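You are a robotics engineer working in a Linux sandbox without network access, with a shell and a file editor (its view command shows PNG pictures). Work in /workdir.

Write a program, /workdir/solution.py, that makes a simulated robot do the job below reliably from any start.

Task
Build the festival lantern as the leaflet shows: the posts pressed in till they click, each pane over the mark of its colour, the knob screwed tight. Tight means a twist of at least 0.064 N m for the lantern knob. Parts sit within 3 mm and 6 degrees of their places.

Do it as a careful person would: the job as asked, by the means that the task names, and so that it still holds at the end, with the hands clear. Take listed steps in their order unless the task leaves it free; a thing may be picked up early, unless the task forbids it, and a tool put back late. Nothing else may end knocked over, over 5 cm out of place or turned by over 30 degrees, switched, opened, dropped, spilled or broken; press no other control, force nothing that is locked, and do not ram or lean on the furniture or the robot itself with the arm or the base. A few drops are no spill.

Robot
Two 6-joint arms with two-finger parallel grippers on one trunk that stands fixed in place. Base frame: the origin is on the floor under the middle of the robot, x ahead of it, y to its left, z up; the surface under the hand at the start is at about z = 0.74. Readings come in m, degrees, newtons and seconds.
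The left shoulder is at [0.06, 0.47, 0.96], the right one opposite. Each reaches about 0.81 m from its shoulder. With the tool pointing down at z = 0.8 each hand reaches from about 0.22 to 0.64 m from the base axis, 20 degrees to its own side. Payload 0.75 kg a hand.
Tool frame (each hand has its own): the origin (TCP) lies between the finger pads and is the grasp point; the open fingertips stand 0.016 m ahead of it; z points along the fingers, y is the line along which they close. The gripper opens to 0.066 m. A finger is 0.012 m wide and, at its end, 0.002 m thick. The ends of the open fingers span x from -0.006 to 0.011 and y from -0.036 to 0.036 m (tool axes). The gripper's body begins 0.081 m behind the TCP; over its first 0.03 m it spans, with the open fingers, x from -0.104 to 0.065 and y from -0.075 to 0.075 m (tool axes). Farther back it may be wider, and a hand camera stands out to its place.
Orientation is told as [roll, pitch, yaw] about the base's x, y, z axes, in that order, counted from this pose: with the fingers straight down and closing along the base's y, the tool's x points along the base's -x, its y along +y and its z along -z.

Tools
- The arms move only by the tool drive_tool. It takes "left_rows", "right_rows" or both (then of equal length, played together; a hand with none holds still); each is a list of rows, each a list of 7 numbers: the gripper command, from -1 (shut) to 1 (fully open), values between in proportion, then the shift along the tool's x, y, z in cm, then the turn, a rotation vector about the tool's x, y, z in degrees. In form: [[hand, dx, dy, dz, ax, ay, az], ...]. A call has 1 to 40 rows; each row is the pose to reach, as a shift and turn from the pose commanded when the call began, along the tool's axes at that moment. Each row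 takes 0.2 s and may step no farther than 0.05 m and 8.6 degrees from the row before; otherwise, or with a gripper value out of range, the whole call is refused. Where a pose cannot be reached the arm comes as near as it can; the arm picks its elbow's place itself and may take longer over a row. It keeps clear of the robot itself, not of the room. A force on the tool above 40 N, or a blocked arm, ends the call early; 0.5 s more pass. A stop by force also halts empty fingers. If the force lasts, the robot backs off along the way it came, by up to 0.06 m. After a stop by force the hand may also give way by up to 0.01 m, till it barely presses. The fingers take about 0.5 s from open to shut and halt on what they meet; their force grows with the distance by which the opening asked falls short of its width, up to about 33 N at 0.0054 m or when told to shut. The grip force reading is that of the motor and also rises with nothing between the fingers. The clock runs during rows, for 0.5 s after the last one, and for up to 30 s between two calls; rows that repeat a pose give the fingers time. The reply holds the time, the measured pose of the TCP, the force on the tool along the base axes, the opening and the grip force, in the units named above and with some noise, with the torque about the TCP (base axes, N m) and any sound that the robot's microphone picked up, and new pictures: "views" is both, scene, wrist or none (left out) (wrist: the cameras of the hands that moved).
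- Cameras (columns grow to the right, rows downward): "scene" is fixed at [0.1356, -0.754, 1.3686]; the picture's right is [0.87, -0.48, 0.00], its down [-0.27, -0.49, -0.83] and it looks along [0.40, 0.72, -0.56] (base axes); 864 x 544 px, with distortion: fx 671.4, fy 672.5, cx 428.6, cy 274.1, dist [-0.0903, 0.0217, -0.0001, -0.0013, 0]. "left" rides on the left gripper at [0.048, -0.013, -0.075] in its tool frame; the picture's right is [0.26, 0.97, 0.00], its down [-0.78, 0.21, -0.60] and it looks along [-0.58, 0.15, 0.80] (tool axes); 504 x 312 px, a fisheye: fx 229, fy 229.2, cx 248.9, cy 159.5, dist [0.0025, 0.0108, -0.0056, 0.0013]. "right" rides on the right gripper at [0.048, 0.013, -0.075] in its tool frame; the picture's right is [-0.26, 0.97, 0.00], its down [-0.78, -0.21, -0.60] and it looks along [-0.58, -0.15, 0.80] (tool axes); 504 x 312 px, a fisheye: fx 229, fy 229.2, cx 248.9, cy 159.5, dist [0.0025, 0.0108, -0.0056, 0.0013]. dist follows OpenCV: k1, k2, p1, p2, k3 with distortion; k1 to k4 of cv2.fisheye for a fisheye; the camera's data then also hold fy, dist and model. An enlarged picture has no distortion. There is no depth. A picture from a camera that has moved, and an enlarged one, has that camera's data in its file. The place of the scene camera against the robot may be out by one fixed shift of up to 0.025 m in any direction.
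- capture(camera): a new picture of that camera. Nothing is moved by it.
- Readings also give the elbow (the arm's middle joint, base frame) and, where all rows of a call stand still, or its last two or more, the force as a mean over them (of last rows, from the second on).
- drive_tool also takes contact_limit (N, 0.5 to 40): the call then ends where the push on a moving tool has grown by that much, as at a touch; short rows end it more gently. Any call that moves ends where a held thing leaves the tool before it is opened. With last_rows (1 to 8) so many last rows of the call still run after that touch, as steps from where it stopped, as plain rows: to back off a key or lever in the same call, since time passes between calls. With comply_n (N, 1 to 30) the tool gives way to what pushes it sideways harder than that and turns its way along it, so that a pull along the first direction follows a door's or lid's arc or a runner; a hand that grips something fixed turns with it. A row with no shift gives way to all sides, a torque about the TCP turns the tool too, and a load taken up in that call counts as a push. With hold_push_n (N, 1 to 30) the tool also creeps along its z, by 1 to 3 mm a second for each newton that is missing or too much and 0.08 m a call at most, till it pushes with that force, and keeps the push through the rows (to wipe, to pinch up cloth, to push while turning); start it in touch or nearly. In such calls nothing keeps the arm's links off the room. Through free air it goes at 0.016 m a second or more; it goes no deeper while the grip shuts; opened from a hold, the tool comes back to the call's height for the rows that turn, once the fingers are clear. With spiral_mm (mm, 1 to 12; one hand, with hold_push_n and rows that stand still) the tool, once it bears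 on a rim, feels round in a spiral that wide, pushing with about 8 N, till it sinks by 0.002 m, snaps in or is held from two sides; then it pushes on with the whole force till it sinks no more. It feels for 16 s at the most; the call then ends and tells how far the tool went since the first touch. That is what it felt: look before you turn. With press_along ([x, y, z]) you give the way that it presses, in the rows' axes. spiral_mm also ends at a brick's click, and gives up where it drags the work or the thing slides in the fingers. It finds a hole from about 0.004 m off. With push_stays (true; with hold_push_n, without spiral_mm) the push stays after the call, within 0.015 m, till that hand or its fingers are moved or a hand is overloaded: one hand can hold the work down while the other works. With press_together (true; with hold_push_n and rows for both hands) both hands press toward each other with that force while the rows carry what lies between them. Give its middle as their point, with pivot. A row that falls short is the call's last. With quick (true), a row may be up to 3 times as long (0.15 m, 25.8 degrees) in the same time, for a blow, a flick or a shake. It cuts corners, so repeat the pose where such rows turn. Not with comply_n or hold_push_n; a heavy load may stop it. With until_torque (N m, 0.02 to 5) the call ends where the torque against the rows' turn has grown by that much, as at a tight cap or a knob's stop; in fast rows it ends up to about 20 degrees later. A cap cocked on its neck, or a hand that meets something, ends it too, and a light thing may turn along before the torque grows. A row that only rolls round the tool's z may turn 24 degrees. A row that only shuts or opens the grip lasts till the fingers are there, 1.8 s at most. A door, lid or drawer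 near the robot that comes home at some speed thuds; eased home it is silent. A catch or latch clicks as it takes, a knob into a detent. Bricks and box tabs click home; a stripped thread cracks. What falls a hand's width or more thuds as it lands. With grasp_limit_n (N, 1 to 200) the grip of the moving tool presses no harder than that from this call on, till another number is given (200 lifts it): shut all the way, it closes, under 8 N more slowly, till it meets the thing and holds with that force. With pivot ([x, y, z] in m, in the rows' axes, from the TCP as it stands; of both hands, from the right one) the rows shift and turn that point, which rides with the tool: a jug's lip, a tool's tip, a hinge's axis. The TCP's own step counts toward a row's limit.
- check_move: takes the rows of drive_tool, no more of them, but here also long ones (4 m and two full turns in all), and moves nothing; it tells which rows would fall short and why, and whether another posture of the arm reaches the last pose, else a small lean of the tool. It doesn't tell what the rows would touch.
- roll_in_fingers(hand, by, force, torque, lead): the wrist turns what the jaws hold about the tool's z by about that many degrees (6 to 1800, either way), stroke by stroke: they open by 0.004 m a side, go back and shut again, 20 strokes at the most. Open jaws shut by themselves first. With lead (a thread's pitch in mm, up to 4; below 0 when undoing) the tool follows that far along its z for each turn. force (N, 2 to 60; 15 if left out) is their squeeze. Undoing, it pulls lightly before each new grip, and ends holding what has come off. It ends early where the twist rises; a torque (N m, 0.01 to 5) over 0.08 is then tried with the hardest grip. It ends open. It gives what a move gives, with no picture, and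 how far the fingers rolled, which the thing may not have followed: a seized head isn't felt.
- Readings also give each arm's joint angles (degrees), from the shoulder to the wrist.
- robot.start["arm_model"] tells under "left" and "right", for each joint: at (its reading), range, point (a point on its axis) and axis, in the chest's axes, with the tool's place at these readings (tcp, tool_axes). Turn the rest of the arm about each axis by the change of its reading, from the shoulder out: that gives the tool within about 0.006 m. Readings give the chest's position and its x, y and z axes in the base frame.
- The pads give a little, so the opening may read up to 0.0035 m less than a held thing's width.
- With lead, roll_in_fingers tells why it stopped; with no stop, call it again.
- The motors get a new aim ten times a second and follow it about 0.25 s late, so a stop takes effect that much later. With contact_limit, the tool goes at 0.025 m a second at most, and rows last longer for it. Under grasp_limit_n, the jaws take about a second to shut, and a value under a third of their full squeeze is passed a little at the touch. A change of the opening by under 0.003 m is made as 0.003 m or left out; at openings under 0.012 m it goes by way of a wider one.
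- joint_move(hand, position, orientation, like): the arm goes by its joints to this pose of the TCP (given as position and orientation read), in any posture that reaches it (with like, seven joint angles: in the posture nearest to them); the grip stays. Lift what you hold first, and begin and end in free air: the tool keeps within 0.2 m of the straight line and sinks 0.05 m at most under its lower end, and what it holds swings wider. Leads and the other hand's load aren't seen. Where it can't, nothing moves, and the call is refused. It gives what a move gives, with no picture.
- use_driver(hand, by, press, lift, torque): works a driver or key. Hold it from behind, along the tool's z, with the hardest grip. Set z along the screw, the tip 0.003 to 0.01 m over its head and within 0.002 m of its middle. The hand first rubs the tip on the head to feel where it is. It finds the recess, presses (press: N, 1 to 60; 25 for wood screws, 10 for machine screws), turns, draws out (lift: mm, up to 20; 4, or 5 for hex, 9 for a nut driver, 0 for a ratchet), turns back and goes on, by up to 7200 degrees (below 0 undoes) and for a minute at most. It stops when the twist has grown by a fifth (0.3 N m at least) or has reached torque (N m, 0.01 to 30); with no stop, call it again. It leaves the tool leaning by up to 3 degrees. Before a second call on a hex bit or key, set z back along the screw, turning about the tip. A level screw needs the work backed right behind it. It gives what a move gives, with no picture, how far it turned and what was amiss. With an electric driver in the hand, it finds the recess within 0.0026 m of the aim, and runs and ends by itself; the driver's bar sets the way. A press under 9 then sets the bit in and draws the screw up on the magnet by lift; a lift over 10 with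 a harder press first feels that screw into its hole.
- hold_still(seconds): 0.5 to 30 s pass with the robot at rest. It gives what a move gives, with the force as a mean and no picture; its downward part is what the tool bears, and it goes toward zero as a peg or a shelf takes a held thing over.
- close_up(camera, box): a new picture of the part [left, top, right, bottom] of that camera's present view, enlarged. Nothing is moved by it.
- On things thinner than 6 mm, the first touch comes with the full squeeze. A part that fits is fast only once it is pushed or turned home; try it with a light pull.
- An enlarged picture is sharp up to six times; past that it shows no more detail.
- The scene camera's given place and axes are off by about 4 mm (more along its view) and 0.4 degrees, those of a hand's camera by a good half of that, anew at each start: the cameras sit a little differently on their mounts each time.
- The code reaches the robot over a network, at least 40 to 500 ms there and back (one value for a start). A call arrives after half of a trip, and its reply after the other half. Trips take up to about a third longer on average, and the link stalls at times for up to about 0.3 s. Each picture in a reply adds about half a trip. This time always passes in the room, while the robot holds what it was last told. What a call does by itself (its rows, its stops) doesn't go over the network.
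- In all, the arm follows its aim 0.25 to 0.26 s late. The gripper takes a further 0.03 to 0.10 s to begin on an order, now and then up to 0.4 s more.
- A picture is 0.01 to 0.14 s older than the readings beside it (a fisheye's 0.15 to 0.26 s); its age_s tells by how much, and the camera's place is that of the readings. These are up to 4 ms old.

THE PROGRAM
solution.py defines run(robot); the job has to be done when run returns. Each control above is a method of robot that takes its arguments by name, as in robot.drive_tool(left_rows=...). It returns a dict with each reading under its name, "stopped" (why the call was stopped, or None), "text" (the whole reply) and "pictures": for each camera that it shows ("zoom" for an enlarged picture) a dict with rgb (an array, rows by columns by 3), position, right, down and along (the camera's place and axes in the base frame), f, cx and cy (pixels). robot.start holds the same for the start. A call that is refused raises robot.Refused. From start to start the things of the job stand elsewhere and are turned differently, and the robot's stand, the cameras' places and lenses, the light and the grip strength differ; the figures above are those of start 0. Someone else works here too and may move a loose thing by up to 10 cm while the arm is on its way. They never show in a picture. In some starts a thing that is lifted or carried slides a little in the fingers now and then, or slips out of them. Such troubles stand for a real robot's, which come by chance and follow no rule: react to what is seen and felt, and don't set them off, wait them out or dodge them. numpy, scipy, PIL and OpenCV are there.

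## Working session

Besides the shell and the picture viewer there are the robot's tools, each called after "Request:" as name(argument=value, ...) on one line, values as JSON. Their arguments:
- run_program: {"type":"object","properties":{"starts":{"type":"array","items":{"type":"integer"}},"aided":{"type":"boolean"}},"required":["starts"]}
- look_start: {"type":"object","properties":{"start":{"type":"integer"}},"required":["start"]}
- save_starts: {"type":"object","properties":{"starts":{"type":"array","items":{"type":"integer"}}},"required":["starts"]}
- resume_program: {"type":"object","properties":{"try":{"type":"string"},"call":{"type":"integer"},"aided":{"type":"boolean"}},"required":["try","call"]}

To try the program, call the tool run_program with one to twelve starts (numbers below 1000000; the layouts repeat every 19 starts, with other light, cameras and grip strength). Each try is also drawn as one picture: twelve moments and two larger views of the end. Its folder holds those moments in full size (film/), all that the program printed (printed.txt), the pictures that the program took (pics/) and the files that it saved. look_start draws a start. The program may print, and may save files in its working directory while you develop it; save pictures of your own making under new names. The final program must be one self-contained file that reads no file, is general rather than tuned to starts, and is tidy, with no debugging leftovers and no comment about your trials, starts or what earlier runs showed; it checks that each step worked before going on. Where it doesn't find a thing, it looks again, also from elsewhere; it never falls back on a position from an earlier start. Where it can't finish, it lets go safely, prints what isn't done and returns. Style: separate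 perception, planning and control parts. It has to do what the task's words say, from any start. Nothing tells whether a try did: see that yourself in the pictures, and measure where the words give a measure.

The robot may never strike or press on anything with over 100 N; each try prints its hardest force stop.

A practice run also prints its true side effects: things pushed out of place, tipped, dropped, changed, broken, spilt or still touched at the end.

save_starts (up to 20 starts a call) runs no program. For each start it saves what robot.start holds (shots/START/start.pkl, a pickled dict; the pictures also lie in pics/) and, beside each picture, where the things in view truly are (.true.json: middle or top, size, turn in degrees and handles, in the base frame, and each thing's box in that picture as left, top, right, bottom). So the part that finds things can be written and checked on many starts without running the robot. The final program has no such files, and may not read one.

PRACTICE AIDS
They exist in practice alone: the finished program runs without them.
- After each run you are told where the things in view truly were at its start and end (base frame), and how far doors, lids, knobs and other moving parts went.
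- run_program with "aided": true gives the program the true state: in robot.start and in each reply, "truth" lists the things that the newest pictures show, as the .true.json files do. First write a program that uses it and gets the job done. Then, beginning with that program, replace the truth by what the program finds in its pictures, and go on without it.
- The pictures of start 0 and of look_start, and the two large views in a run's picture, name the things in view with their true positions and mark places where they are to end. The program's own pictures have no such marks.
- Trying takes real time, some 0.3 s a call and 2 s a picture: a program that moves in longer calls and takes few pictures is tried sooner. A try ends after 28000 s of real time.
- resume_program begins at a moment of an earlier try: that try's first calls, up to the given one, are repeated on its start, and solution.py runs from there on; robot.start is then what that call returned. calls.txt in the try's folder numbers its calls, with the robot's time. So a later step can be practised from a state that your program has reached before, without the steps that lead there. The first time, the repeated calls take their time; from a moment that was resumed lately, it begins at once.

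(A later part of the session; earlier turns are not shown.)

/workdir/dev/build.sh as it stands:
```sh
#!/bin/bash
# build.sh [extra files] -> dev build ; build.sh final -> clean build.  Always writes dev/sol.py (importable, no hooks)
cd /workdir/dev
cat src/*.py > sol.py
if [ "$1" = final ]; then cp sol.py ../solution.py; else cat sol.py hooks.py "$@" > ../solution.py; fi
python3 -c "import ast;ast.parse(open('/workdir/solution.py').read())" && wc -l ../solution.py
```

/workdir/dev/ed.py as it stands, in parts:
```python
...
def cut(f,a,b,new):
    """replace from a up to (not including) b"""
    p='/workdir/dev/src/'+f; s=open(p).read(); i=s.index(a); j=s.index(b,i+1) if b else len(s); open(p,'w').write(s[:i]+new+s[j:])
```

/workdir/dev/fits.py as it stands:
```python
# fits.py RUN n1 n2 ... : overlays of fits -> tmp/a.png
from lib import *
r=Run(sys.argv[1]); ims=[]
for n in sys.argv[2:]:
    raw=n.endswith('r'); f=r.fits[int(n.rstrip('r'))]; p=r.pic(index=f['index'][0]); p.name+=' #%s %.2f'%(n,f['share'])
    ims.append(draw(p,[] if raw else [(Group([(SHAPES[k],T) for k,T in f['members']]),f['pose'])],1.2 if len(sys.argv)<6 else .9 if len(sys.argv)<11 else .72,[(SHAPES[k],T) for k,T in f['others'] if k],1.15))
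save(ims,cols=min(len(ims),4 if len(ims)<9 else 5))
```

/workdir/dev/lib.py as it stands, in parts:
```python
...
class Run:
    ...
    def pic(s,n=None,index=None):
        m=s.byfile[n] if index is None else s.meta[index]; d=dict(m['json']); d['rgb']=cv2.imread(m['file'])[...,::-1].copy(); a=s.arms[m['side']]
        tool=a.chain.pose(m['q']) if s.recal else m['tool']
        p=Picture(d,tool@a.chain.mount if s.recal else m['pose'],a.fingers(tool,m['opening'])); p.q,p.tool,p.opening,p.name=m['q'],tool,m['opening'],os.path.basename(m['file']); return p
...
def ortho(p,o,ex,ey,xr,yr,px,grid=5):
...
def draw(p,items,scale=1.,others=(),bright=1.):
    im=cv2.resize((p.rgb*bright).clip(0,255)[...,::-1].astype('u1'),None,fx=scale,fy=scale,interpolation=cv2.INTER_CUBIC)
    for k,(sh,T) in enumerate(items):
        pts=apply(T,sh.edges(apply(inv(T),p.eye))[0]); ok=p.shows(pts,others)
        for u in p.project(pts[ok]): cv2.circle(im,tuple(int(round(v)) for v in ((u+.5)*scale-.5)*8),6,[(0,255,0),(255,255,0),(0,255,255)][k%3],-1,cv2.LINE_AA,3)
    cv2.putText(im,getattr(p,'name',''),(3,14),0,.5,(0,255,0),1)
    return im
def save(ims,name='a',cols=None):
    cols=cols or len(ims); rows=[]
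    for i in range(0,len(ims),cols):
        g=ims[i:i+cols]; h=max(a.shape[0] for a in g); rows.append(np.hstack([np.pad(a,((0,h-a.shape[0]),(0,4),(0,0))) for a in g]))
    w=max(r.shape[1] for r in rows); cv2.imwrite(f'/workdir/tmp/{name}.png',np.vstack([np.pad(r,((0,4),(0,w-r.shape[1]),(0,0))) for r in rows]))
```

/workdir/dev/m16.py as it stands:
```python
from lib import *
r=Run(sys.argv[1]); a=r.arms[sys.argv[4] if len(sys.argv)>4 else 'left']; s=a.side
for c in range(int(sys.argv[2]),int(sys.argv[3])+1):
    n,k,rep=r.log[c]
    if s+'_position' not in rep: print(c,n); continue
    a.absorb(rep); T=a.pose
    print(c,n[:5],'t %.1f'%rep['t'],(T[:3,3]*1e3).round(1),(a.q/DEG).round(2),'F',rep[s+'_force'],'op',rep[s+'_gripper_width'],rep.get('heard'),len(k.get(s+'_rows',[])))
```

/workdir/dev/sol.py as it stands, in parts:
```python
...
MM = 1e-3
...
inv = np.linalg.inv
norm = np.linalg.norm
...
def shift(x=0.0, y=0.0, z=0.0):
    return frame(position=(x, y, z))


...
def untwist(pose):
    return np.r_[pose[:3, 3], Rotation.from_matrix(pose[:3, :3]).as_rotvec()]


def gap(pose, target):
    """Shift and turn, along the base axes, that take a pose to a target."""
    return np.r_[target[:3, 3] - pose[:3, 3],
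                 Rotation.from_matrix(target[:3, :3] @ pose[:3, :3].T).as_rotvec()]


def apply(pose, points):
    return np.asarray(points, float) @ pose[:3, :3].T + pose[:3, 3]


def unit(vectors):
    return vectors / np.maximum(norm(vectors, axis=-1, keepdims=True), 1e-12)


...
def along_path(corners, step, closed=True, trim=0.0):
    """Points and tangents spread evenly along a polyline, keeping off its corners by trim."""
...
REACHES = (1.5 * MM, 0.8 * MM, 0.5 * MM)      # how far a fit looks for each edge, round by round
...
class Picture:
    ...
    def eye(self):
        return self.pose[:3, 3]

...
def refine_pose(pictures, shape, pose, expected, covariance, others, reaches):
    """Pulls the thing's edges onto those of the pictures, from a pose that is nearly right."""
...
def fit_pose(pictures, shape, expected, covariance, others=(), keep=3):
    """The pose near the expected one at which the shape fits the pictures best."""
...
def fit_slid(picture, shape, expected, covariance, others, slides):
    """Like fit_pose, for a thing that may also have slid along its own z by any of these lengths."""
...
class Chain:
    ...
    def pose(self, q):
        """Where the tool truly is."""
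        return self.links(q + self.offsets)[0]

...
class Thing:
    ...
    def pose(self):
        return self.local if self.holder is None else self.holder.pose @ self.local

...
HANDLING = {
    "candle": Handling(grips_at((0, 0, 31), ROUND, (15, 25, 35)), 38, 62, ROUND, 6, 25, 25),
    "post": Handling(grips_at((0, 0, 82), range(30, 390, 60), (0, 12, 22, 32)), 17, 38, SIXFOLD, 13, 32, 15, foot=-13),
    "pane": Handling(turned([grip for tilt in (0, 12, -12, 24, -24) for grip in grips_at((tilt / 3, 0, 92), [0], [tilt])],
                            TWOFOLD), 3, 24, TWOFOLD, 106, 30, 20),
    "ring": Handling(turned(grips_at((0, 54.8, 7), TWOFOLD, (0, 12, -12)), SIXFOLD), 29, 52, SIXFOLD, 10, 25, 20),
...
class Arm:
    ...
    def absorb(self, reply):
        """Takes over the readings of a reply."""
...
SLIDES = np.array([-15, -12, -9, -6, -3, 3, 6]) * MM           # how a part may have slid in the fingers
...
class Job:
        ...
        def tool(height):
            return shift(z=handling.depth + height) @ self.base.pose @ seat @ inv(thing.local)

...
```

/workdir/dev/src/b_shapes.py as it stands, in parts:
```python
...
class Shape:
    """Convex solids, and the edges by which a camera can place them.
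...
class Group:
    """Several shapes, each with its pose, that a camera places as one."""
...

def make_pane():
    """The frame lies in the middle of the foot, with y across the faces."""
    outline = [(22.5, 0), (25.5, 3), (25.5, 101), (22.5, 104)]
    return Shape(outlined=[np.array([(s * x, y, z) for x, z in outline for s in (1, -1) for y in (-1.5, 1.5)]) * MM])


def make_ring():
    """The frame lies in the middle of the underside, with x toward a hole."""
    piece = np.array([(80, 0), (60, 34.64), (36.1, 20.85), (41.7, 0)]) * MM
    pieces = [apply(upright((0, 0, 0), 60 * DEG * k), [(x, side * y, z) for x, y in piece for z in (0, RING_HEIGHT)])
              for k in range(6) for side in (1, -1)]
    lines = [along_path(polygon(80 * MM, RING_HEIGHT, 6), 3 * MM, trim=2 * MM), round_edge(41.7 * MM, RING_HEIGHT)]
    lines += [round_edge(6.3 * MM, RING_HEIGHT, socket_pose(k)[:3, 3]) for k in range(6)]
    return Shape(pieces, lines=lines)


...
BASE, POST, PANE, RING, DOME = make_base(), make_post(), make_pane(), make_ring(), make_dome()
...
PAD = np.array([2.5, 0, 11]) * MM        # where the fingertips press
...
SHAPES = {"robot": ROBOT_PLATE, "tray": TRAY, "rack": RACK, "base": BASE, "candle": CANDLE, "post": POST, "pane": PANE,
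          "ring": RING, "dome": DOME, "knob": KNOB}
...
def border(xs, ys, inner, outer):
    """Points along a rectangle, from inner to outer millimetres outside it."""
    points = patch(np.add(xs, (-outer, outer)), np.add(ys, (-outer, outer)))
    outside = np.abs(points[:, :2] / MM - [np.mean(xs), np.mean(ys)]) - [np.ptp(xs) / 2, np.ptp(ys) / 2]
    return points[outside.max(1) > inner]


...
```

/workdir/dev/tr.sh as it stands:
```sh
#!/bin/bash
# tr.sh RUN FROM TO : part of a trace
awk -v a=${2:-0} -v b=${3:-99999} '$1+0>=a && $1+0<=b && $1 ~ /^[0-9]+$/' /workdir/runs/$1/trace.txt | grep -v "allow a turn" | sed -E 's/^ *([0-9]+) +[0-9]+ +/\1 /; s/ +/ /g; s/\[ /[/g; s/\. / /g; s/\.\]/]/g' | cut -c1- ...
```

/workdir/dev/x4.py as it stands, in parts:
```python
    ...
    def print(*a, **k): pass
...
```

```bash
cd /workdir && W=150 dev/tr.sh 021_start116 420 462; W=150 dev/tr.sh 021_start116 62 84
```

```text
420 fit#131 base pic 420 share 0.71 n 1322 [-0.4 0.9 0.7 0.4 -0.3 0.3] at [332.4 -27.3 762.3]
420 < recognise True
420 > turn_lantern
420 CKPT turning the lantern
420 > set_pane
420 > mount left pane
420 > park right
421 go [358.9 -521.7 1044.5] [-10 -10 106 0 84 -0]
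421 > take left pane
421 > grasp left pane 0.0240 0.0320
422 go [355.5 273.1 886.9] [34 9 115 -0 56 -55]
423 fit#132 pane pic 423 share 0.95 n 50 [2.6 -1.7 -0.3 -0.2 -0.2 -0.2] at [358.3 272.8 746.3]
424 creep 3 miss [1.6 -1.7 2.8 -0.5 -0.7 -0.2] F [-1.3 1 0.3] op 24.1
425 creep 3 miss [-2 1.9 -2.7 0.2 0.2 0.2] F [-0.2 -0.5 1.3] op 24.1
427 settle miss 0.83 calls 2 wl -0.55 q [34 12 117 -0 50 -55]
428 sink [0.5 0.8 -0.2] F [-1.3 0.6 0.1]
429 move_fingers op 2.2 f 28
430 creep 7 miss [0.5 -0.7 5 -0.6 -0.7 0 ] F [-0.4 -0.1 -2.9] op 2.2
430 > line_up left pane
431 fit#133 pane pic 431 share 0.92 n 41 [0.5 -2.5 -11.1 -0.2 -0.1 0.6] at [361.3 268.2 770 ]
432 go [311.5 23.2 1009 ] [61 33 53 -0 94 77]
433 fit#134 base pic 433 share 0.73 n 875 [0 -0.9 0.4 -0.1 -0 0.2] at [332.5 -28.2 762.6]
434 fit#135 pane pic 434 share 0.94 n 42 [1.5 1.7 -6.2 0.9 -0.5 -0.7] at [314.6 23.8 888.3]
435 creep 1 miss [-0.5 -0.4 -2.7 0.4 0.1 0.1] F [-2.8 3.9 -0.3] op 2.2
436 creep 2 miss [-0.2 -0 0.5 -0 0.2 0.1] F [3.1 -6.3 0.9] op 2.2
436 > lower left pane
436 > enter left pane
438 settle miss 0.51 calls 2 wl -0.52 q [60 33 54 1 92 78]
439 sink [-0.7 1.2 -2.7] F [-1.1 0.9 0 ]
439 < enter True
440 creep 5 miss [1.4 -1.7 1.4 -0.5 -0.4 0 ] F [0 0.8 0.4] op 2.2
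440 height 92.4
441 creep 23 miss [2.8 -0.7 1.1 -0.3 -0.5 0.2] F [3 -3.3 3.6] op 2.2
441 height 4.1
441 < lower True
443 move_fingers op 24.1 f 0
444 creep 4 miss [-0.6 0.2 1.5 -0.3 -0.1 -0 ] F [-0.7 -0.2 -2.5] op 24.1
444 > check_seated left pane
445 fit#136 base pic 445 share 0.42 n 479 [-4.1 0.7 -0.5 0.1 0.2 1 ] at [328.4 -27.5 762.2]
445 RAISE Upset the lantern is not where it was
445 > take_stock
446 move_fingers op 44.2 f 0
447 creep 4 miss [0.5 -0.9 1.2 0.1 0 -0 ] F [0.2 -0.6 -2.5] op 44.2
448 go [285.8 59.6 946.3] [61 17 90 -0 63 -4]
449 fit#137 base pic 449 share 0.71 n 1147 [-8.3 3.7 0.4 0 0.1 0.1] at [324.2 -24.5 763 ]
449 > set_pane
449 > mount left pane
449 > take left pane
449 > grasp left pane 0.0240 0.0320
450 go [306.6 24.8 906.7] [61 34 72 -0 74 78]
451 fit#138 pane pic 451 share 0.69 n 16 [-1.1 2.6 0.1 -0.6 -0.2 0.1] at [303.4 28.1 763 ]
452 creep 4 miss [0.3 1.9 -3 0.1 0.1 0.3] F [0.9 -1.2 1.7] op 24.4
453 creep 2 miss [1.7 -2.3 8.6 -1 -0.6 0.2] F [0 -0.1 10.9] op 24.6
453 settle miss 0.43 calls 0 wl -0.52 q [61 33 76 -0 69 78]
454 sink [-0.3 1.5 -3.8] F [-0.6 0.4 1.7]
455 move_fingers op 0.0 f 22
457 move_fingers op 24.1 f 0
458 creep 5 miss [0.9 -1.1 1.4 0.1 -0.1 -0 ] F [0.3 -0.5 -2.4] op 24.1
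458 RAISE Upset the fingers missed the pane
458 > take_stock
459 move_fingers op 44.0 f 0
460 creep 4 miss [0 -0.7 3.3 -0.6 -0.3 -0 ] F [1 -0.1 -3 ] op 44.0
461 go [277.5 63.8 945.1] [62 15 92 -0 62 -4]
462 fit#139 base pic 462 share 0.72 n 1172 [0.2 0.1 0.1 -0 -0 0 ] at [324.4 -24.4 763.2]
462 > set_pane
462 > mount left pane
462 > take left pane
462 > grasp left pane 0.0240 0.0320
62 move_fingers op 56.3 f 28
63 creep 11 miss [6.7 -1.8 -1 -0.1 -0.1 -1.1] F [4.1 3.2 -1.3] op 56.6
66 move_fingers op 66.1 f 0
67 creep 6 miss [0 0.4 -1.8 -0.2 0.1 0.1] F [1 0.3 -1.6] op 66.1
68 fit#43 base pic 68 share 0.96 n 233 [0.7 -1.4 -0.1 -0.1 -0.1 -2.3] at [318.1 -17.9 763.4]
68 CKPT drawing the base near
68 > set_candle
68 > mount right candle
68 > take right candle
68 > grasp right candle 0.0620 0.0470
69 go [584.4 -355.2 838.8] [11 36 83 4 47 -12]
70 fit#44 candle pic 70 share 0.09 n 8 [0.6 0 0 -0 -0.1 -0 ] at [588.1 -356.3 743.5]
70 RAISE Upset the candle is not where it was
70 > take_stock
71 creep 4 miss [-2.1 -2.2 -0.3 -0.1 0.2 -0.3] F [2 -0.8 -2.4] op 61.9
72 go [265.8 -105.6 945.9] [60 9 101 0 60 -1]
73 fit#45 base pic 73 share 0.94 n 275 [-0.5 -0.1 0.1 0 0 0 ] at [317.6 -17.9 763.5]
73 > search right
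74 go [487.2 -378.6 1040.2] [12 16 75 0 90 -1]
75 > recognise right candle
75 fit#46 candle pic 75 share 0.85 n 73 [2.9 -3 0.4 -0 -0.3 -0 ] at [575.9 -441 742.4]
75 fit#47 candle pic 75 share 0.41 n 40 [2.4 -4.5 -0 0.3 0.1 0 ] at [785.4 -199.5 742 ]
75 fit#48 candle pic 75 share 0.45 n 39 [-1.3 -2.5 -0.3 0 -0.2 0 ] at [589.7 -449.5 741.7]
76 fit#49 candle pic 76 share 0.91 n 78 [-0.1 0.9 1.3 0.5 0.6 0 ] at [575.8 -440.1 743.7]
76 < recognise True
76 > set_candle
76 > mount right candle
76 > take right candle
76 > grasp right candle 0.0620 0.0470
77 go [577.5 -439.3 841.1] [3 32 90 -0 43 3]
78 fit#50 candle pic 78 share 0.89 n 79 [-0.2 -0.7 0.8 -0.1 -0.2 -0 ] at [575.6 -440.9 744.5]
79 creep 4 miss [-0.2 -1.6 -2.9 0.1 0.1 -0.4] F [1.1 0.3 1.4] op 61.9
80 creep 4 miss [0.4 0.2 -0.7 -0.3 0.4 0.2] F [0.5 -0.6 2.1] op 61.9
82 settle miss 1.08 calls 2 wl -0.27 q [3 36 91 -1 38 3]
83 sink [0.2 1 -0.5] F [-0.4 -0.3 0.6]
84 move_fingers op 36.4 f 27
```

```bash
cd /workdir/dev && python3 fits.py 021_start116 133 135 134r 136r 137r 138r && python3 m16.py 021_start116 429 445 left | cut -c1-170
```

```text
429 drive t 721.8 [358.6 271.3 849. ] [ 33.83  12.83 117.12  -0.58  49.63 -54.95] F [-2.1, 1.2, 1.1] op 0.0022 None 2
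430 drive t 724.0 [359.1 270.5 884. ] [ 33.83   8.48 115.26  -0.44  54.94 -55.03] F [-0.4, -0.1, -2.9] op 0.0022 None 8
431 close_up
432 drive t 731.2 [ 311.5   23.2 1009. ] [60.73 32.29 53.05 -0.34 93.75 76.65] F [0.4, -0.8, 2.0] op 0.0022 None 29
433 close_up
434 close_up
435 drive t 734.0 [ 311.3   21.5 1002. ] [60.56 33.09 53.03  0.4  93.55 77.86] F [-2.8, 3.9, -0.3] op 0.0022 None 2
436 drive t 735.1 [311.5  21.9 999.1] [60.39 32.66 54.32  0.7  92.39 77.7 ] F [3.1, -6.3, 0.9] op 0.0022 None 3
437 drive t 736.3 [312.   22.4 999.2] [60.32 32.65 54.33  0.69 92.44 77.62] F [0.8, -2.5, -0.5] op 0.0022 None 3
438 drive t 737.5 [312.9  20.9 998.7] [60.27 32.62 54.47  0.8  91.79 77.68] F [2.2, -5.0, -0.4] op 0.0022 None 3
439 drive t 739.5 [313.   20.8 982.9] [60.27 34.19 54.8   0.8  91.71 77.67] F [-1.1, 0.9, 0.0] op 0.0022 None 7
440 drive t 741.2 [315.   16.8 975. ] [60.44 35.22 54.51  0.44 90.78 77.68] F [0.0, 0.8, 0.4] op 0.0022 None 6
441 drive t 746.7 [314.5  21.2 886.7] [60.31 35.6  70.9   0.31 72.32 77.49] F [3.0, -3.3, 3.6] op 0.0022 None 24
442 drive t 747.6 [313.7  21.6 885.1] [60.32 35.57 71.28  0.41 72.   77.07] F [-0.5, -1.3, -2.6] op 0.0022 None 2
443 drive t 748.8 [313.5  22.2 885.1] [60.32 35.61 71.21  0.38 72.26 77.38] F [0.1, 2.0, -2.0] op 0.0241 None 2
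444 drive t 750.4 [312.9  22.4 911.5] [60.35 33.83 69.15  0.43 75.77 77.41] F [-0.7, -0.2, -2.5] op 0.0241 None 5
445 close_up
```

View /workdir/tmp/a.png

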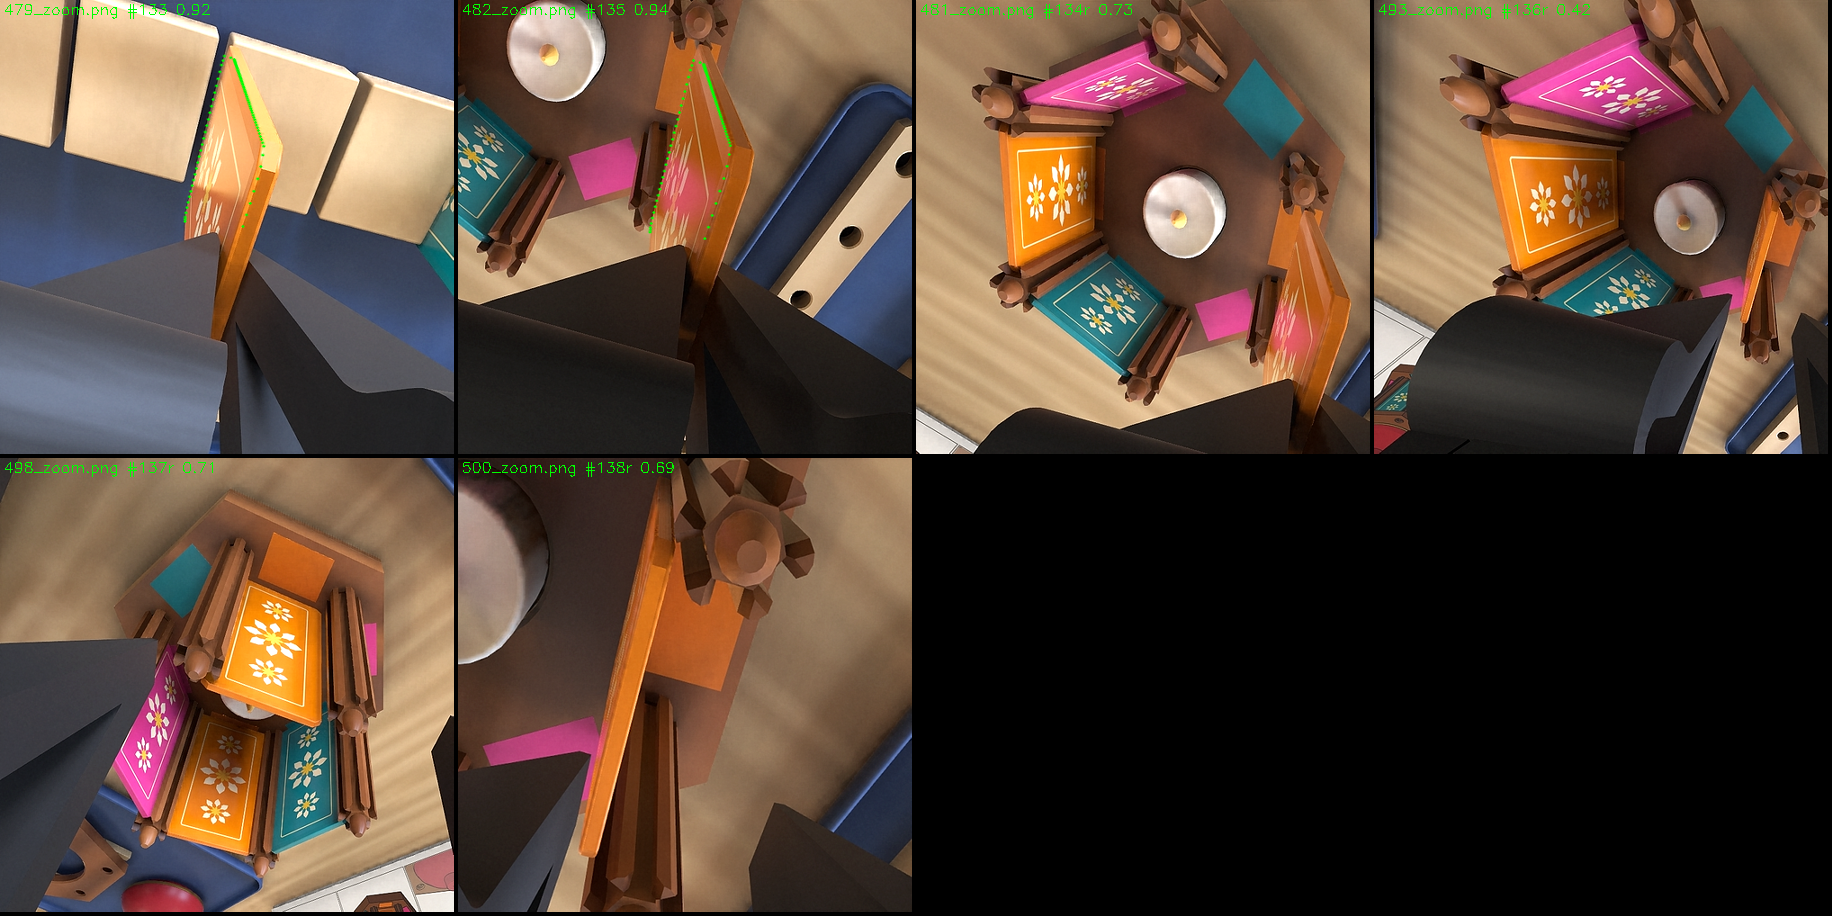

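```bash
cd /workdir/dev && cat > m26.py <<'E'
from lib import *
r=Run('021_start116'); ims=[]
for n,k in ((134,None),(137,None)):
    f=r.fits[n]; p=r.pic(index=f['index'][0])
    for kind,T in f['members']:
        if kind=='pane':
            P=f['pose']@T; s=np.sign(apply(inv(P),p.eye)[1])
            if abs(apply(inv(P),p.eye)[1])>.06: ims.append(ortho(p,apply(P,(0,s*.0015,0)),P[:3,0],P[:3,2],(-30,30),(-5,110),5,10))
save(ims[:5])
print([t for t in r.log[431][2]['truth'] if 'orange' in str(t)][:1])
E
python3 m26.py
```

```text
[{'name': 'orange lantern pane', 'centre': [0.35, -0.078, 0.814], 'size': [0.051, 0.003, 0.104], 'yaw': -158.0, 'tilt': 0, 'foot_top_z': [0.762, 0.866]}]
```

View /workdir/tmp/a.png

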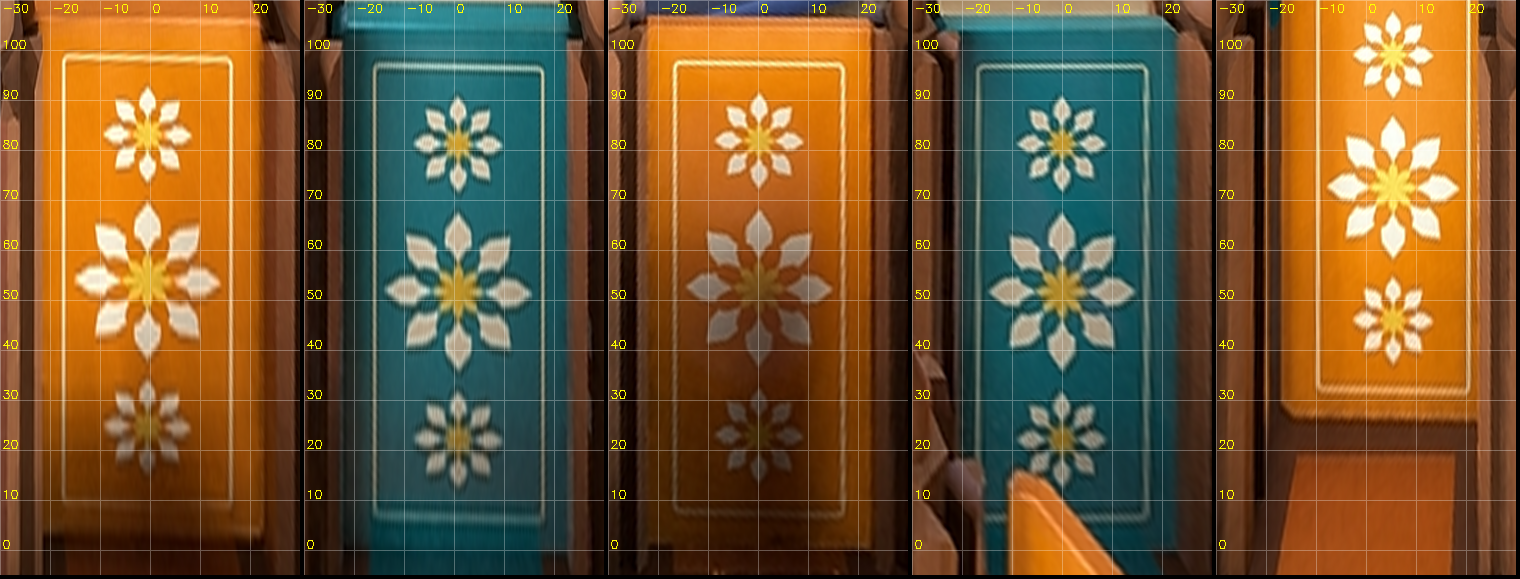

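```bash
cd /workdir/dev && cat ed.py && python3 - <<'E'
from ed import *
cut('b_shapes','def make_pane():','def make_ring():','''def make_pane():
    """The frame lies in the middle of the foot, with y across the faces. Both bear a thin white border."""
    half = [(22.5, 0), (25.5, 3), (25.5, 101), (22.5, 104)]
    faces, lines = [], []
    for y in (-1.5, 1.5):
        faces.append(np.array([(x, y, z) for x, z in half] + [(-x, y, z) for x, z in half[::-1]]) * MM)
        lines.append(along_path(faces[-1], 2 * MM))
        for side in (-1, 1):
            x, z = 16.9 + 0.45 * side, 45.2 + 0.45 * side
            corners = np.array([(-x, y, 52 - z), (x, y, 52 - z), (x, y, 52 + z), (-x, y, 52 + z)]) * MM
            lines.append((*along_path(corners, 5 * MM, trim=2 * MM), -np.sign(y) * side * unit(np.ones(3))))
    return Shape([np.vstack(faces)], lines=lines)


''')
E
./build.sh && cat > m27.py <<'E'
# re-fit logged single-thing fits with the present model; compare with truth
from lib import *
kind=sys.argv[1]; rows=[]
for run in sys.argv[2:]:
  for folder in sorted(glob.glob('/workdir/runs/%s*'%run)):
    r=Run(folder)
    for n,f in enumerate(r.fits):
        if f['members'][0][0]!=kind or 'file' not in r.meta[f['index'][0]]: continue
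        p=r.pic(index=f['index'][0]); held=r.meta[f['index'][0]]['opening']<.01
        oth=[(SHAPES[k],T) for k,T in f['others'] if k]
        g=fit_slid(p,Group([(SHAPES[kind],np.eye(4))]),f['expected'],f['cov'],oth,SLIDES if held else ())
        mid=(0,0,.052); tr=[t for t in r.log[f['call']][2].get('truth',[]) if kind in t['name']] if f['call']<len(r.log) else []
        def err(T):
            if not tr: return np.full(3,np.nan)
            return min((apply(T,mid)-t['centre'] for t in tr),key=norm)*1e3
        rows.append((os.path.basename(folder),n,held,f['share'],g.share,g.count,err(f['pose']),err(g.pose),gap(f['pose'],g.pose)))
for held in (True,False):
    s=[x for x in rows if x[2]==held]
    print('held',held,len(s),'share old',np.percentile([x[3] for x in s],[0,10,50]),'new',np.percentile([x[4] for x in s],[0,10,50]))
    for i in (6,7):
        e=np.array([x[i] for x in s]); e=e[norm(e,axis=1)<20]; print('  err',len(e),'median',np.median(e,0),'sd',e.std(0),'p95',np.percentile(abs(e),95,axis=0))
    for x in s:
        if x[4]<.6 or norm(x[8][:3])>.003: print('   ',x[0],x[1],'%.2f %.2f n%.0f'%x[3:6],x[6].round(1),x[7].round(1))
E
time python3 m27.py pane 021 020
```

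```text
def sub(f,a,b,n=1):
    p='/workdir/dev/src/'+f; s=open(p).read(); assert s.count(a)>=1,(f,a); open(p,'w').write(s.replace(a,b) if n==0 else s.replace(a,b,n))
def cut(f,a,b,new):
    """replace from a up to (not including) b"""
    p='/workdir/dev/src/'+f; s=open(p).read(); i=s.index(a); j=s.index(b,i+1) if b else len(s); open(p,'w').write(s[:i]+new+s[j:])
2146 ../solution.py
held True 96 share old [0.78 0.91 0.98] new [0.78 0.91 0.98]
  err 96 median [-0.24  0.3   0.17] sd [4.32 2.43 2.34] p95 [10.31  4.36  2.84]
  err 96 median [-0.24  0.3   0.17] sd [4.32 2.43 2.34] p95 [10.31  4.36  2.84]
held False 96 share old [0.45 0.95 0.97] new [0.45 0.95 0.97]
  err 92 median [-0.22  0.33 -0.41] sd [4.19 2.85 1.44] p95 [9.79 5.33 2.66]
  err 92 median [-0.22  0.34 -0.41] sd [4.19 2.85 1.44] p95 [9.79 5.33 2.66]
    021_start101 124 0.45 0.45 n17 [  0.5 -27.7   0.4] [  0.5 -27.7   0.4]
    021_start116 140 0.49 0.49 n11 [-5.6 49.5 13.2] [-5.6 49.5 13.2]
    021_start116 142 0.52 0.52 n12 [-5.8 49.4 12.8] [-5.8 49.4 12.8]Traceback (most recent call last):
  File "<stdin>", line 2, in <module>
  File "/workdir/dev/ed.py", line 5, in cut
    p='/workdir/dev/src/'+f; s=open(p).read(); i=s.index(a); j=s.index(b,i+1) if b else len(s); open(p,'w').write(s[:i]+new+s[j:])
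                               ~~~~^^^
FileNotFoundError: [Errno 2] No such file or directory: '/workdir/dev/src/b_shapes'

real	0m35.055s
user	0m50.312s
sys	0m0.376s
```

```bash
cd /workdir/dev && sed -i "s#p='/workdir/dev/src/'+f;#p='/workdir/dev/src/'+f.replace('.py','')+'.py';#" ed.py && python3 - <<'E'
from ed import *
cut('b_shapes','def make_pane():','def make_ring():','''def make_pane():
    """The frame lies in the middle of the foot, with y across the faces. Both bear a thin white border."""
    half = [(22.5, 0), (25.5, 3), (25.5, 101), (22.5, 104)]
    faces, lines = [], []
    for y in (-1.5, 1.5):
        faces.append(np.array([(x, y, z) for x, z in half] + [(-x, y, z) for x, z in half[::-1]]) * MM)
        lines.append(along_path(faces[-1], 2 * MM))
        for side in (-1, 1):
            x, z = 16.9 + 0.45 * side, 45.2 + 0.45 * side
            corners = np.array([(-x, y, 52 - z), (x, y, 52 - z), (x, y, 52 + z), (-x, y, 52 + z)]) * MM
            lines.append((*along_path(corners, 5 * MM, trim=2 * MM), -np.sign(y) * side * unit(np.ones(3))))
    return Shape([np.vstack(faces)], lines=lines)


''')
E
./build.sh && python3 m27.py pane 021 020; python3 fits.py 021_start116 133 >/dev/null; python3 - <<'E'
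import sys; sys.argv=['']; 
from lib import *
r=Run('021_start116'); ims=[]
for n in (132,133,135,129-11):
    f=r.fits[n]; p=r.pic(index=f['index'][0]); oth=[(SHAPES[k],T) for k,T in f['others'] if k]
    if f['members'][0][0]!='pane': continue
    e=f['expected'] if n!=135 else p.tool@inv(r.meta[r.fits[133]['index'][0]]['tool'])@r.fits[133]['expected']
    g=fit_slid(p,PANE,e,f['cov'],oth,SLIDES); print(n,g.share,g.count,gap(e,g.pose)*1e3)
    ims.append(draw(p,[(PANE,g.pose)],1.2,oth))
    for s in (-.011,-.005,.005):
        h=refine_pose([p],PANE,g.pose@shift(z=s),g.pose@shift(z=s),f['cov'],oth,REACHES); print('   ',s,round(h.share,2))
save(ims)
E
```

```text
2154 ../solution.py
held True 96 share old [0.78 0.91 0.98] new [0.7  0.76 0.83]
  err 96 median [-0.24  0.3   0.17] sd [4.32 2.43 2.34] p95 [10.31  4.36  2.84]
  err 96 median [-0.24  0.55  0.88] sd [4.25 2.28 1.91] p95 [10.38  4.25  3.83]
    021_start114 128 0.97 0.83 n72 [-0.3 -1.6 -3.6] [-0.9 -1.7 -0.5]
    021_start115 104 0.78 0.72 n63 [-8.8  4.2 -0.1] [-6.4  1.3  2.8]
    021_start116 133 0.92 0.84 n74 [ 2.4 -5.  -9. ] [ 1.6 -0.8  2.5]
    021_start116 135 0.94 0.70 n59 [  5.6   1.5 -15.7] [  3.9   0.7 -10.3]
    020_start112 109 0.92 0.81 n72 [-4.9 -2.4 -1. ] [-5.7 -2.5  3.3]
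held False 96 share old [0.45 0.95 0.97] new [0.4  0.54 0.67]
  err 92 median [-0.22  0.33 -0.41] sd [4.19 2.85 1.44] p95 [9.79 5.33 2.66]
  err 92 median [-0.18  0.31 -0.13] sd [4.19 2.48 1.43] p95 [9.79 4.36 2.65]
    021_start101 108 0.97 0.59 n44 [-1.5 -5.4 -0.7] [-0.4 -4.2  0.3]
    021_start101 124 0.45 0.41 n32 [  0.5 -27.7   0.4] [  1.1 -27.6   0.4]
    021_start104 104 0.98 0.58 n54 [ 3.3  1.6 -1. ] [ 3.   1.5 -0.5]
    021_start104 110 0.99 0.57 n50 [ 1.6  1.  -1.3] [ 2.6  2.7 -0.9]
    021_start104 131 0.98 0.53 n41 [ 2.6  2.7 -0.9] [ 2.3  2.7 -0.5]
    021_start104 140 0.96 0.54 n42 [ 3.4  3.1 -0.9] [ 3.1  2.7 -0.6]
    021_start114 107 0.99 0.57 n44 [-0.2 -3.  -2.2] [ 0.6 -1.5 -1.5]
    021_start115 108 0.98 0.55 n42 [ 0.6  0.3 -2. ] [ 0.2 -0.2 -1. ]
    021_start115 114 0.99 0.58 n53 [-1.9  0.8 -2.7] [-0.9  2.3 -1.9]
    021_start115 124 0.98 0.58 n50 [-0.7  1.9 -2. ] [-0.5  1.8 -1.6]
    021_start115 130 0.99 0.48 n37 [ 1.2  0.9 -3. ] [ 0.9  0.4 -2.5]
    021_start115 136 0.97 0.53 n38 [-0.2  1.  -2.9] [ 0.9  2.1 -2.1]
    021_start116 138 0.69 0.66 n61 [-0.9 13.6  1. ] [2.1 6.  0.9]
    021_start116 140 0.49 0.41 n31 [-5.6 49.5 13.2] [-5.4 49.6 13.2]
    021_start116 142 0.52 0.40 n32 [-5.8 49.4 12.8] [-5.7 49.1 12.9]
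    021_start116 144 0.64 0.42 n32 [-6.7 50.7 13. ] [-4.6 46.7 13. ]
    021_start117 130 0.98 0.59 n45 [-9.6  0.4 -2.1] [-9.8  0.3 -1.9]
    021_start117 136 0.95 0.54 n40 [-9.8 -1.3 -1.5] [-8.6  0.1 -0.6]
    020_start101 136 0.97 0.59 n47 [-3.5 -3.2 -0.5] [-1.9 -3.9  0.9]
    020_start101 142 0.97 0.59 n46 [-1.3 -5.8 -1. ] [-0.1 -4.4  0. ]
    020_start104 104 0.97 0.53 n38 [ 2.9  2.1 -0.5] [ 2.8  2.1 -0.3]
    020_start104 110 0.99 0.53 n39 [ 1.7  0.7 -0.8] [2.8 2.  0.2]
    020_start111 104 0.96 0.54 n44 [ 0.   0.1 -0.9] [-0.4 -0.3 -0.6]
    020_start111 110 0.97 0.56 n44 [-1.3 -1.4 -1.7] [-1.1 -1.2 -1.7]
    020_start112 117 0.98 0.60 n46 [-7.8 -2.1  1.2] [-8.2 -2.3  1.8]
    020_start113 112 0.97 0.60 n45 [ 3.   0.9 -1.8] [ 2.6  0.7 -1.3]
    020_start113 118 0.98 0.59 n44 [ 1.2  0.3 -2.6] [ 2.5  1.4 -1.6]
132 0.8520242167166799 96.54258596528035 [ 2.44 -1.59 -0.23 -2.54 -2.83 -2.73]
    -0.011 0.59
    -0.005 0.73
    0.005 0.79
133 0.8378951861869453 73.53025139086154 [-0.92  2.24  0.4   7.91  9.28  6.85]
    -0.011 0.7
    -0.005 0.78
    0.005 0.75
135 0.8316964378120394 73.22177021510052 [-1.55 -0.64  2.08  1.77  2.28 -4.37]
    -0.011 0.66
    -0.005 0.84
    0.005 0.74
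```

View /workdir/tmp/a.png

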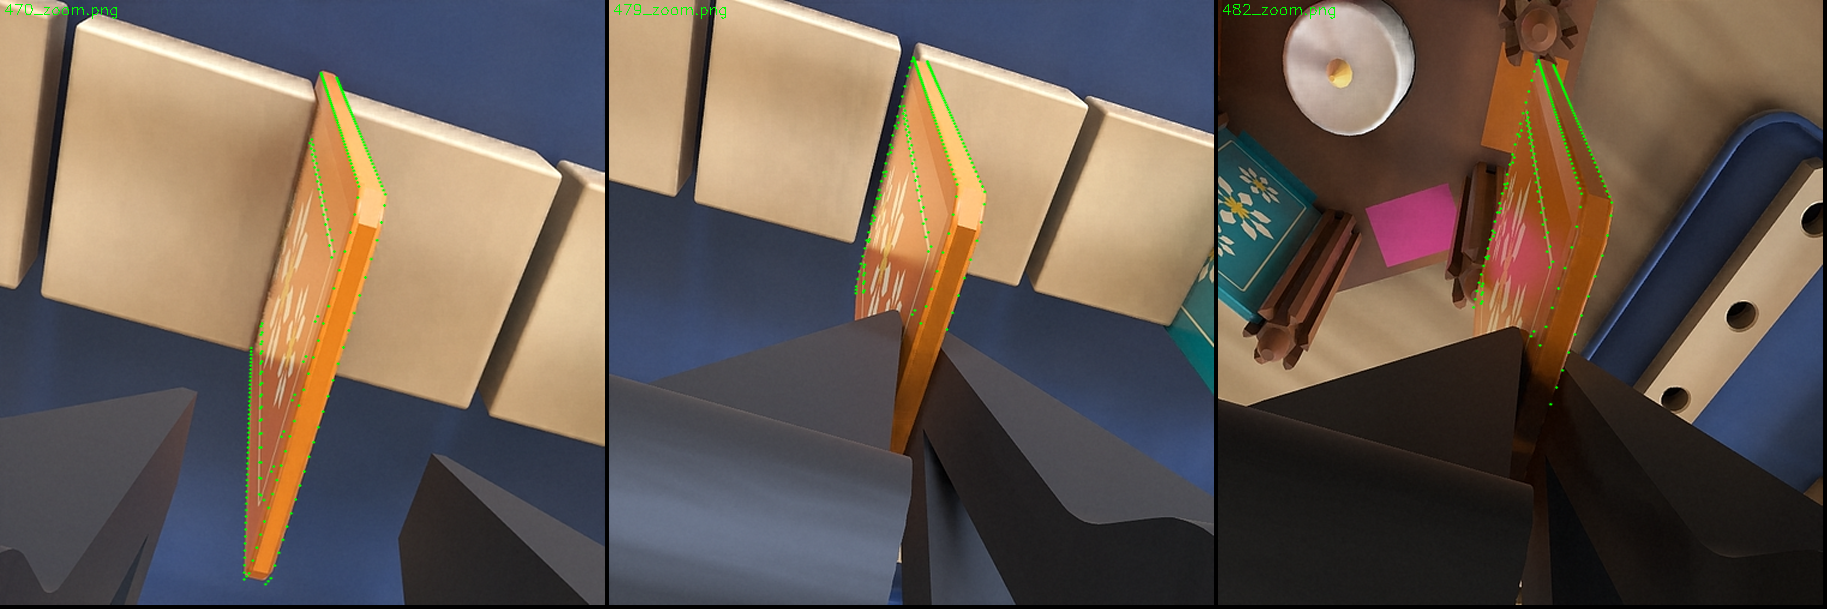

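```bash
cd /workdir/dev && cat > m28.py <<'E'
# true slides: height of the held thing relative to the tool (truth), from grasp to later pictures
from lib import *
NAMES={'post':'post','pane':'pane','ring':'ring','dome':'dome','candle':'candle','knob':'knob'}
tot=0; out=[]
for run in sys.argv[1:]:
  for folder in sorted(glob.glob('/workdir/runs/%s*'%run)):
    r=Run(folder); lines=open(folder+'/trace.txt').read().split('\n'); last=None; ref=None
    grasps=[(int(l.split()[0]),l.split()[4],l.split()[5]) for l in lines if '> take ' in l]
    for gi,(c,side,kind) in enumerate(grasps):
        end=grasps[gi+1][0] if gi+1<len(grasps) else 10**9; a=r.arms[side]; pre=None; g=None; hs=[]
        for n in range(c+1,min(end,len(r.log))):
            name,k,rep=r.log[n]
            if side+'_position' in rep:
                a.absorb(rep); grip=k.get(side+'_rows',[[None]])[0][0]
                if grip==-1 and g is None: g=a.pose.copy()
                if g is not None and grip is not None and grip>-1: break
            if name=='close_up':
                tr=[t for t in rep.get('truth',[]) if kind in t['name'] and 'tray' not in t['name']]
                if not tr: continue
                t=min(tr,key=lambda t:norm((np.array(t['centre'])-apply(a.pose,PAD))*[1,1,.4]))
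                if g is None: pre=t
                elif pre is not None and norm((np.array(t['centre'])-apply(a.pose,PAD))[:2])<.075:
                    hs.append((n,((t['centre'][2]-apply(a.pose,PAD)[2])-(pre['centre'][2]-apply(g,PAD)[2]))*1e3,t.get('tilt')))
        tot+=1
        if hs and (max(abs(h[1]) for h in hs)>3.5 or max(h[2] or 0 for h in hs)>4): print(os.path.basename(folder),kind,[(n,round(h,1),t) for n,h,t in hs][:5])
print(tot,'carries')
E
python3 m28.py 019 020 021
```

```text
019_start100 candle [(79, np.float64(-0.3), 1), (81, np.float64(-6.5), 1), (82, np.float64(-6.5), 1)]
019_start102 post [(154, np.float64(0.4), 1), (156, np.float64(0.8), 2), (157, np.float64(0.8), 2), (169, np.float64(22.2), 3), (171, np.float64(22.3), 4)]
019_start103 candle [(71, np.float64(-0.6), 1), (73, np.float64(-4.5), 2), (74, np.float64(-4.5), 2)]
019_start103 post [(198, np.float64(0.2), 0), (200, np.float64(-1.9), 1), (201, np.float64(-2.9), 1), (212, np.float64(6.0), 0), (214, np.float64(5.9), 0)]
019_start107 post [(229, np.float64(2.5), 1), (231, np.float64(1.0), 1), (232, np.float64(1.0), 1), (246, np.float64(13.6), 3), (248, np.float64(13.0), 2)]
019_start108 post [(206, np.float64(0.5), 1), (208, np.float64(1.8), 1), (209, np.float64(1.8), 1), (221, np.float64(9.7), 1), (223, np.float64(8.6), 0)]
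020_start111 pane [(297, np.float64(-0.6), 1), (299, np.float64(-3.8), 0), (300, np.float64(-3.8), 0)]
020_start114 post [(128, np.float64(0.7), 0), (130, np.float64(2.6), 1), (131, np.float64(2.6), 1), (138, np.float64(2.4), 0), (140, np.float64(2.4), 0)]
021_start104 pane [(316, np.float64(-0.2), 1), (318, np.float64(-5.0), 1), (319, np.float64(-5.0), 1)]
021_start114 post [(176, np.float64(0.3), 0), (178, np.float64(3.7), 2), (179, np.float64(3.7), 2)]
021_start114 post [(249, np.float64(0.4), 0), (251, np.float64(3.7), 1), (252, np.float64(3.7), 1)]
021_start114 post [(286, np.float64(1.0), 0), (288, np.float64(3.6), 2), (289, np.float64(3.6), 2)]
021_start114 pane [(488, np.float64(-0.2), 0), (490, np.float64(4.2), 1), (491, np.float64(4.2), 1)]
021_start117 pane [(452, np.float64(-0.6), 0), (454, np.float64(-3.7), 1), (455, np.float64(-4.7), 1)]
203 carries
```

```bash
cd /workdir/dev && cat > m29.py <<'E'
# held fits: chain of the two measurements per carry, new model vs truth (z and along-foot errors in tool frame)
from lib import *
kind=sys.argv[1]; margin=float(os.environ.get('MG',.01))
import sol
def slid(picture, shape, expected, covariance, others, slides):
    fit = fit_pose([picture], shape, expected, covariance, others); fits=[(fit.share,fit)]
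    for s in slides:
        st=fit.pose@shift(z=s); o=refine_pose([picture],shape,st,st,covariance,others,REACHES); fits.append((o.share-margin-abs(s),o))
    return max(fits,key=lambda o:o[0])[1]
for run in sys.argv[2:]:
  for folder in sorted(glob.glob('/workdir/runs/%s*'%run)):
    r=Run(folder); out=[]; prev=None
    held=[f for f in r.fits if f['members'][0][0]==kind and r.log[f['call']][0]=='close_up' and r.meta[f['index'][0]]['opening']<HANDLING[kind].width+.002 and 'file' in r.meta[f['index'][0]]]
    for f in held:
        m=r.meta[f['index'][0]]; p=r.pic(index=f['index'][0]); oth=[(SHAPES[k],T) for k,T in f['others'] if k]
        first=prev is None or f['call']-prev>6; prev=f['call']
        if first: local0=local=inv(m['tool'])@f['expected']; out.append('|')
        g=slid(p,SHAPES[kind],m['tool']@local,f['cov'],oth,SLIDES); local=inv(m['tool'])@g.pose
        mid=SHAPES[kind].corners[:,2]; mid=(0,0,(mid.min()+mid.max())/2)
        t=min((t for t in r.log[f['call']][2]['truth'] if kind in t['name'] and 'tray' not in t['name']),key=lambda t:norm(apply(g.pose,mid)-t['centre']),default=None)
        e0=m['tool']@local0; d=untwist(inv(e0)@g.pose)*1e3; do=untwist(inv(e0)@f['pose'])*1e3
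        out.append('%.0f/%.0f/%s'%(do[2],d[2],'%.0f'%((t['centre'][2]-apply(e0,mid)[2])*1e3) if t else '?'))
    print(os.path.basename(folder)[-8:],' '.join(out))
E
python3 m29.py pane 020 021; echo; MG=.06 python3 m29.py pane 020 021; python3 m29.py candle 019_start100 019_start103 021
```

```text
start101 | 0/0/-0 0/0/-1 | -1/-0/-1 -2/-0/-2 | -0/0/-1 -1/-0/-1
start104 | -0/0/-0 -0/0/-0 | 1/1/1 1/1/0 | -0/0/0 -3/-1/-1
start111 | 0/1/-1 -3/-1/-4 | 0/1/0 1/2/0 | 0/1/-0 0/1/-0
start112 | 1/-0/-1 -2/-1/-2 | -1/-0/1 -2/2/-1 | -1/1/-1 -1/1/-2
start113 | 2/2/2 2/2/2 | 0/0/1 -0/0/1 | 1/0/1 1/-0/1
start114 
start101 | -0/1/-1 -1/1/-1 | -0/-0/-1 -1/-0/-1 | -0/-0/-1 -1/0/-1
start104 | -0/0/-1 -1/-1/-5 | -0/0/-0 -0/1/-0 | -0/-0/-1 -3/-1/-1 | -0/0/-0 -3/0/-0 | -0/0/-1 -3/1/-1 | -0/0/-1 -1/0/-1 | -2/1/1 -2/1/-0
start114 | -0/1/-2 -0/1/1 | 0/1/-2 -2/1/1 | -0/0/-2 -0/1/1 | 0/1/-2 -4/-1/-3 | 0/3/-3 -3/1/1 | 0/1/-2 -0/1/2
start115 | 0/1/0 -0/-3/0 | 0/3/0 0/3/1 | 0/1/0 -0/0/1 | 0/1/0 -0/0/1 | 0/1/-0 0/1/2 | 0/-0/0 -1/-1/1
start116 | 0/1/-2 0/3/-2 | 0/1/-2 0/3/-1 | 0/1/-2 -0/1/-2 | -0/1/-1 -0/3/-1 | -11/0/-2 -17/3/-2
start117 | 0/1/-2 -0/0/1 | 0/2/-2 -0/2/-1 | 0/1/-2 -0/1/-0 | 0/0/-2 -6/-6/-5 | 0/1/-2 -0/1/0 | 0/0/-2 -2/-1/0

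start101 | 0/0/-0 0/0/-1 | -1/-0/-1 -2/-0/-2 | -0/0/-1 -1/-0/-1
start104 | -0/0/-0 -0/0/-0 | 1/1/1 1/1/0 | -0/0/0 -3/-1/-1
start111 | 0/1/-1 -3/-1/-4 | 0/1/0 1/2/0 | 0/1/-0 0/1/-0
start112 | 1/-0/-1 -2/-1/-2 | -1/-0/1 -2/-0/-1 | -1/-0/-1 -1/0/-2
start113 | 2/0/2 2/0/2 | 0/0/1 -0/0/1 | 1/0/1 1/-0/1
start114 
start101 | -0/1/-1 -1/1/-1 | -0/-0/-1 -1/-0/-1 | -0/-0/-1 -1/0/-1
start104 | -0/0/-1 -1/-1/-5 | -0/0/-0 -0/1/-0 | -0/-0/-1 -3/-1/-1 | -0/0/-0 -3/0/-0 | -0/0/-1 -3/1/-1 | -0/0/-1 -1/0/-1 | -2/1/1 -2/1/-0
start114 | -0/1/-2 -0/1/1 | 0/1/-2 -2/1/1 | -0/0/-2 -0/1/1 | 0/1/-2 -4/-1/-3 | 0/1/-3 -3/1/1 | 0/1/-2 -0/1/2
start115 | 0/1/0 -0/-0/0 | 0/1/0 0/2/1 | 0/1/0 -0/0/1 | 0/1/0 -0/0/1 | 0/1/-0 0/1/2 | 0/-0/0 -1/-1/1
start116 | 0/1/-2 0/1/-2 | 0/1/-2 0/1/-1 | 0/1/-2 -0/1/-2 | -0/1/-1 -0/1/-1 | -11/0/-2 -17/1/-2
start117 | 0/1/-2 -0/0/1 | 0/1/-2 -0/1/-1 | 0/1/-2 -0/1/-0 | 0/0/-2 -6/-2/-5 | 0/1/-2 -0/1/0 | 0/0/-2 -2/-1/0
start100 | -1/-1/3 -0/-0/-4
start103 | -1/-1/2 -1/-1/-2
start101 | -0/-0/-5 -0/-0/-2
start104 | -1/-1/-1 -1/-1/-2
start114 | 0/0/-2 0/0/-2
start115 | -1/-1/0 -1/-1/-1
start116 | 0/0/-5 -0/-0/-3
start117 | -0/-0/-2 -1/-1/-2
```

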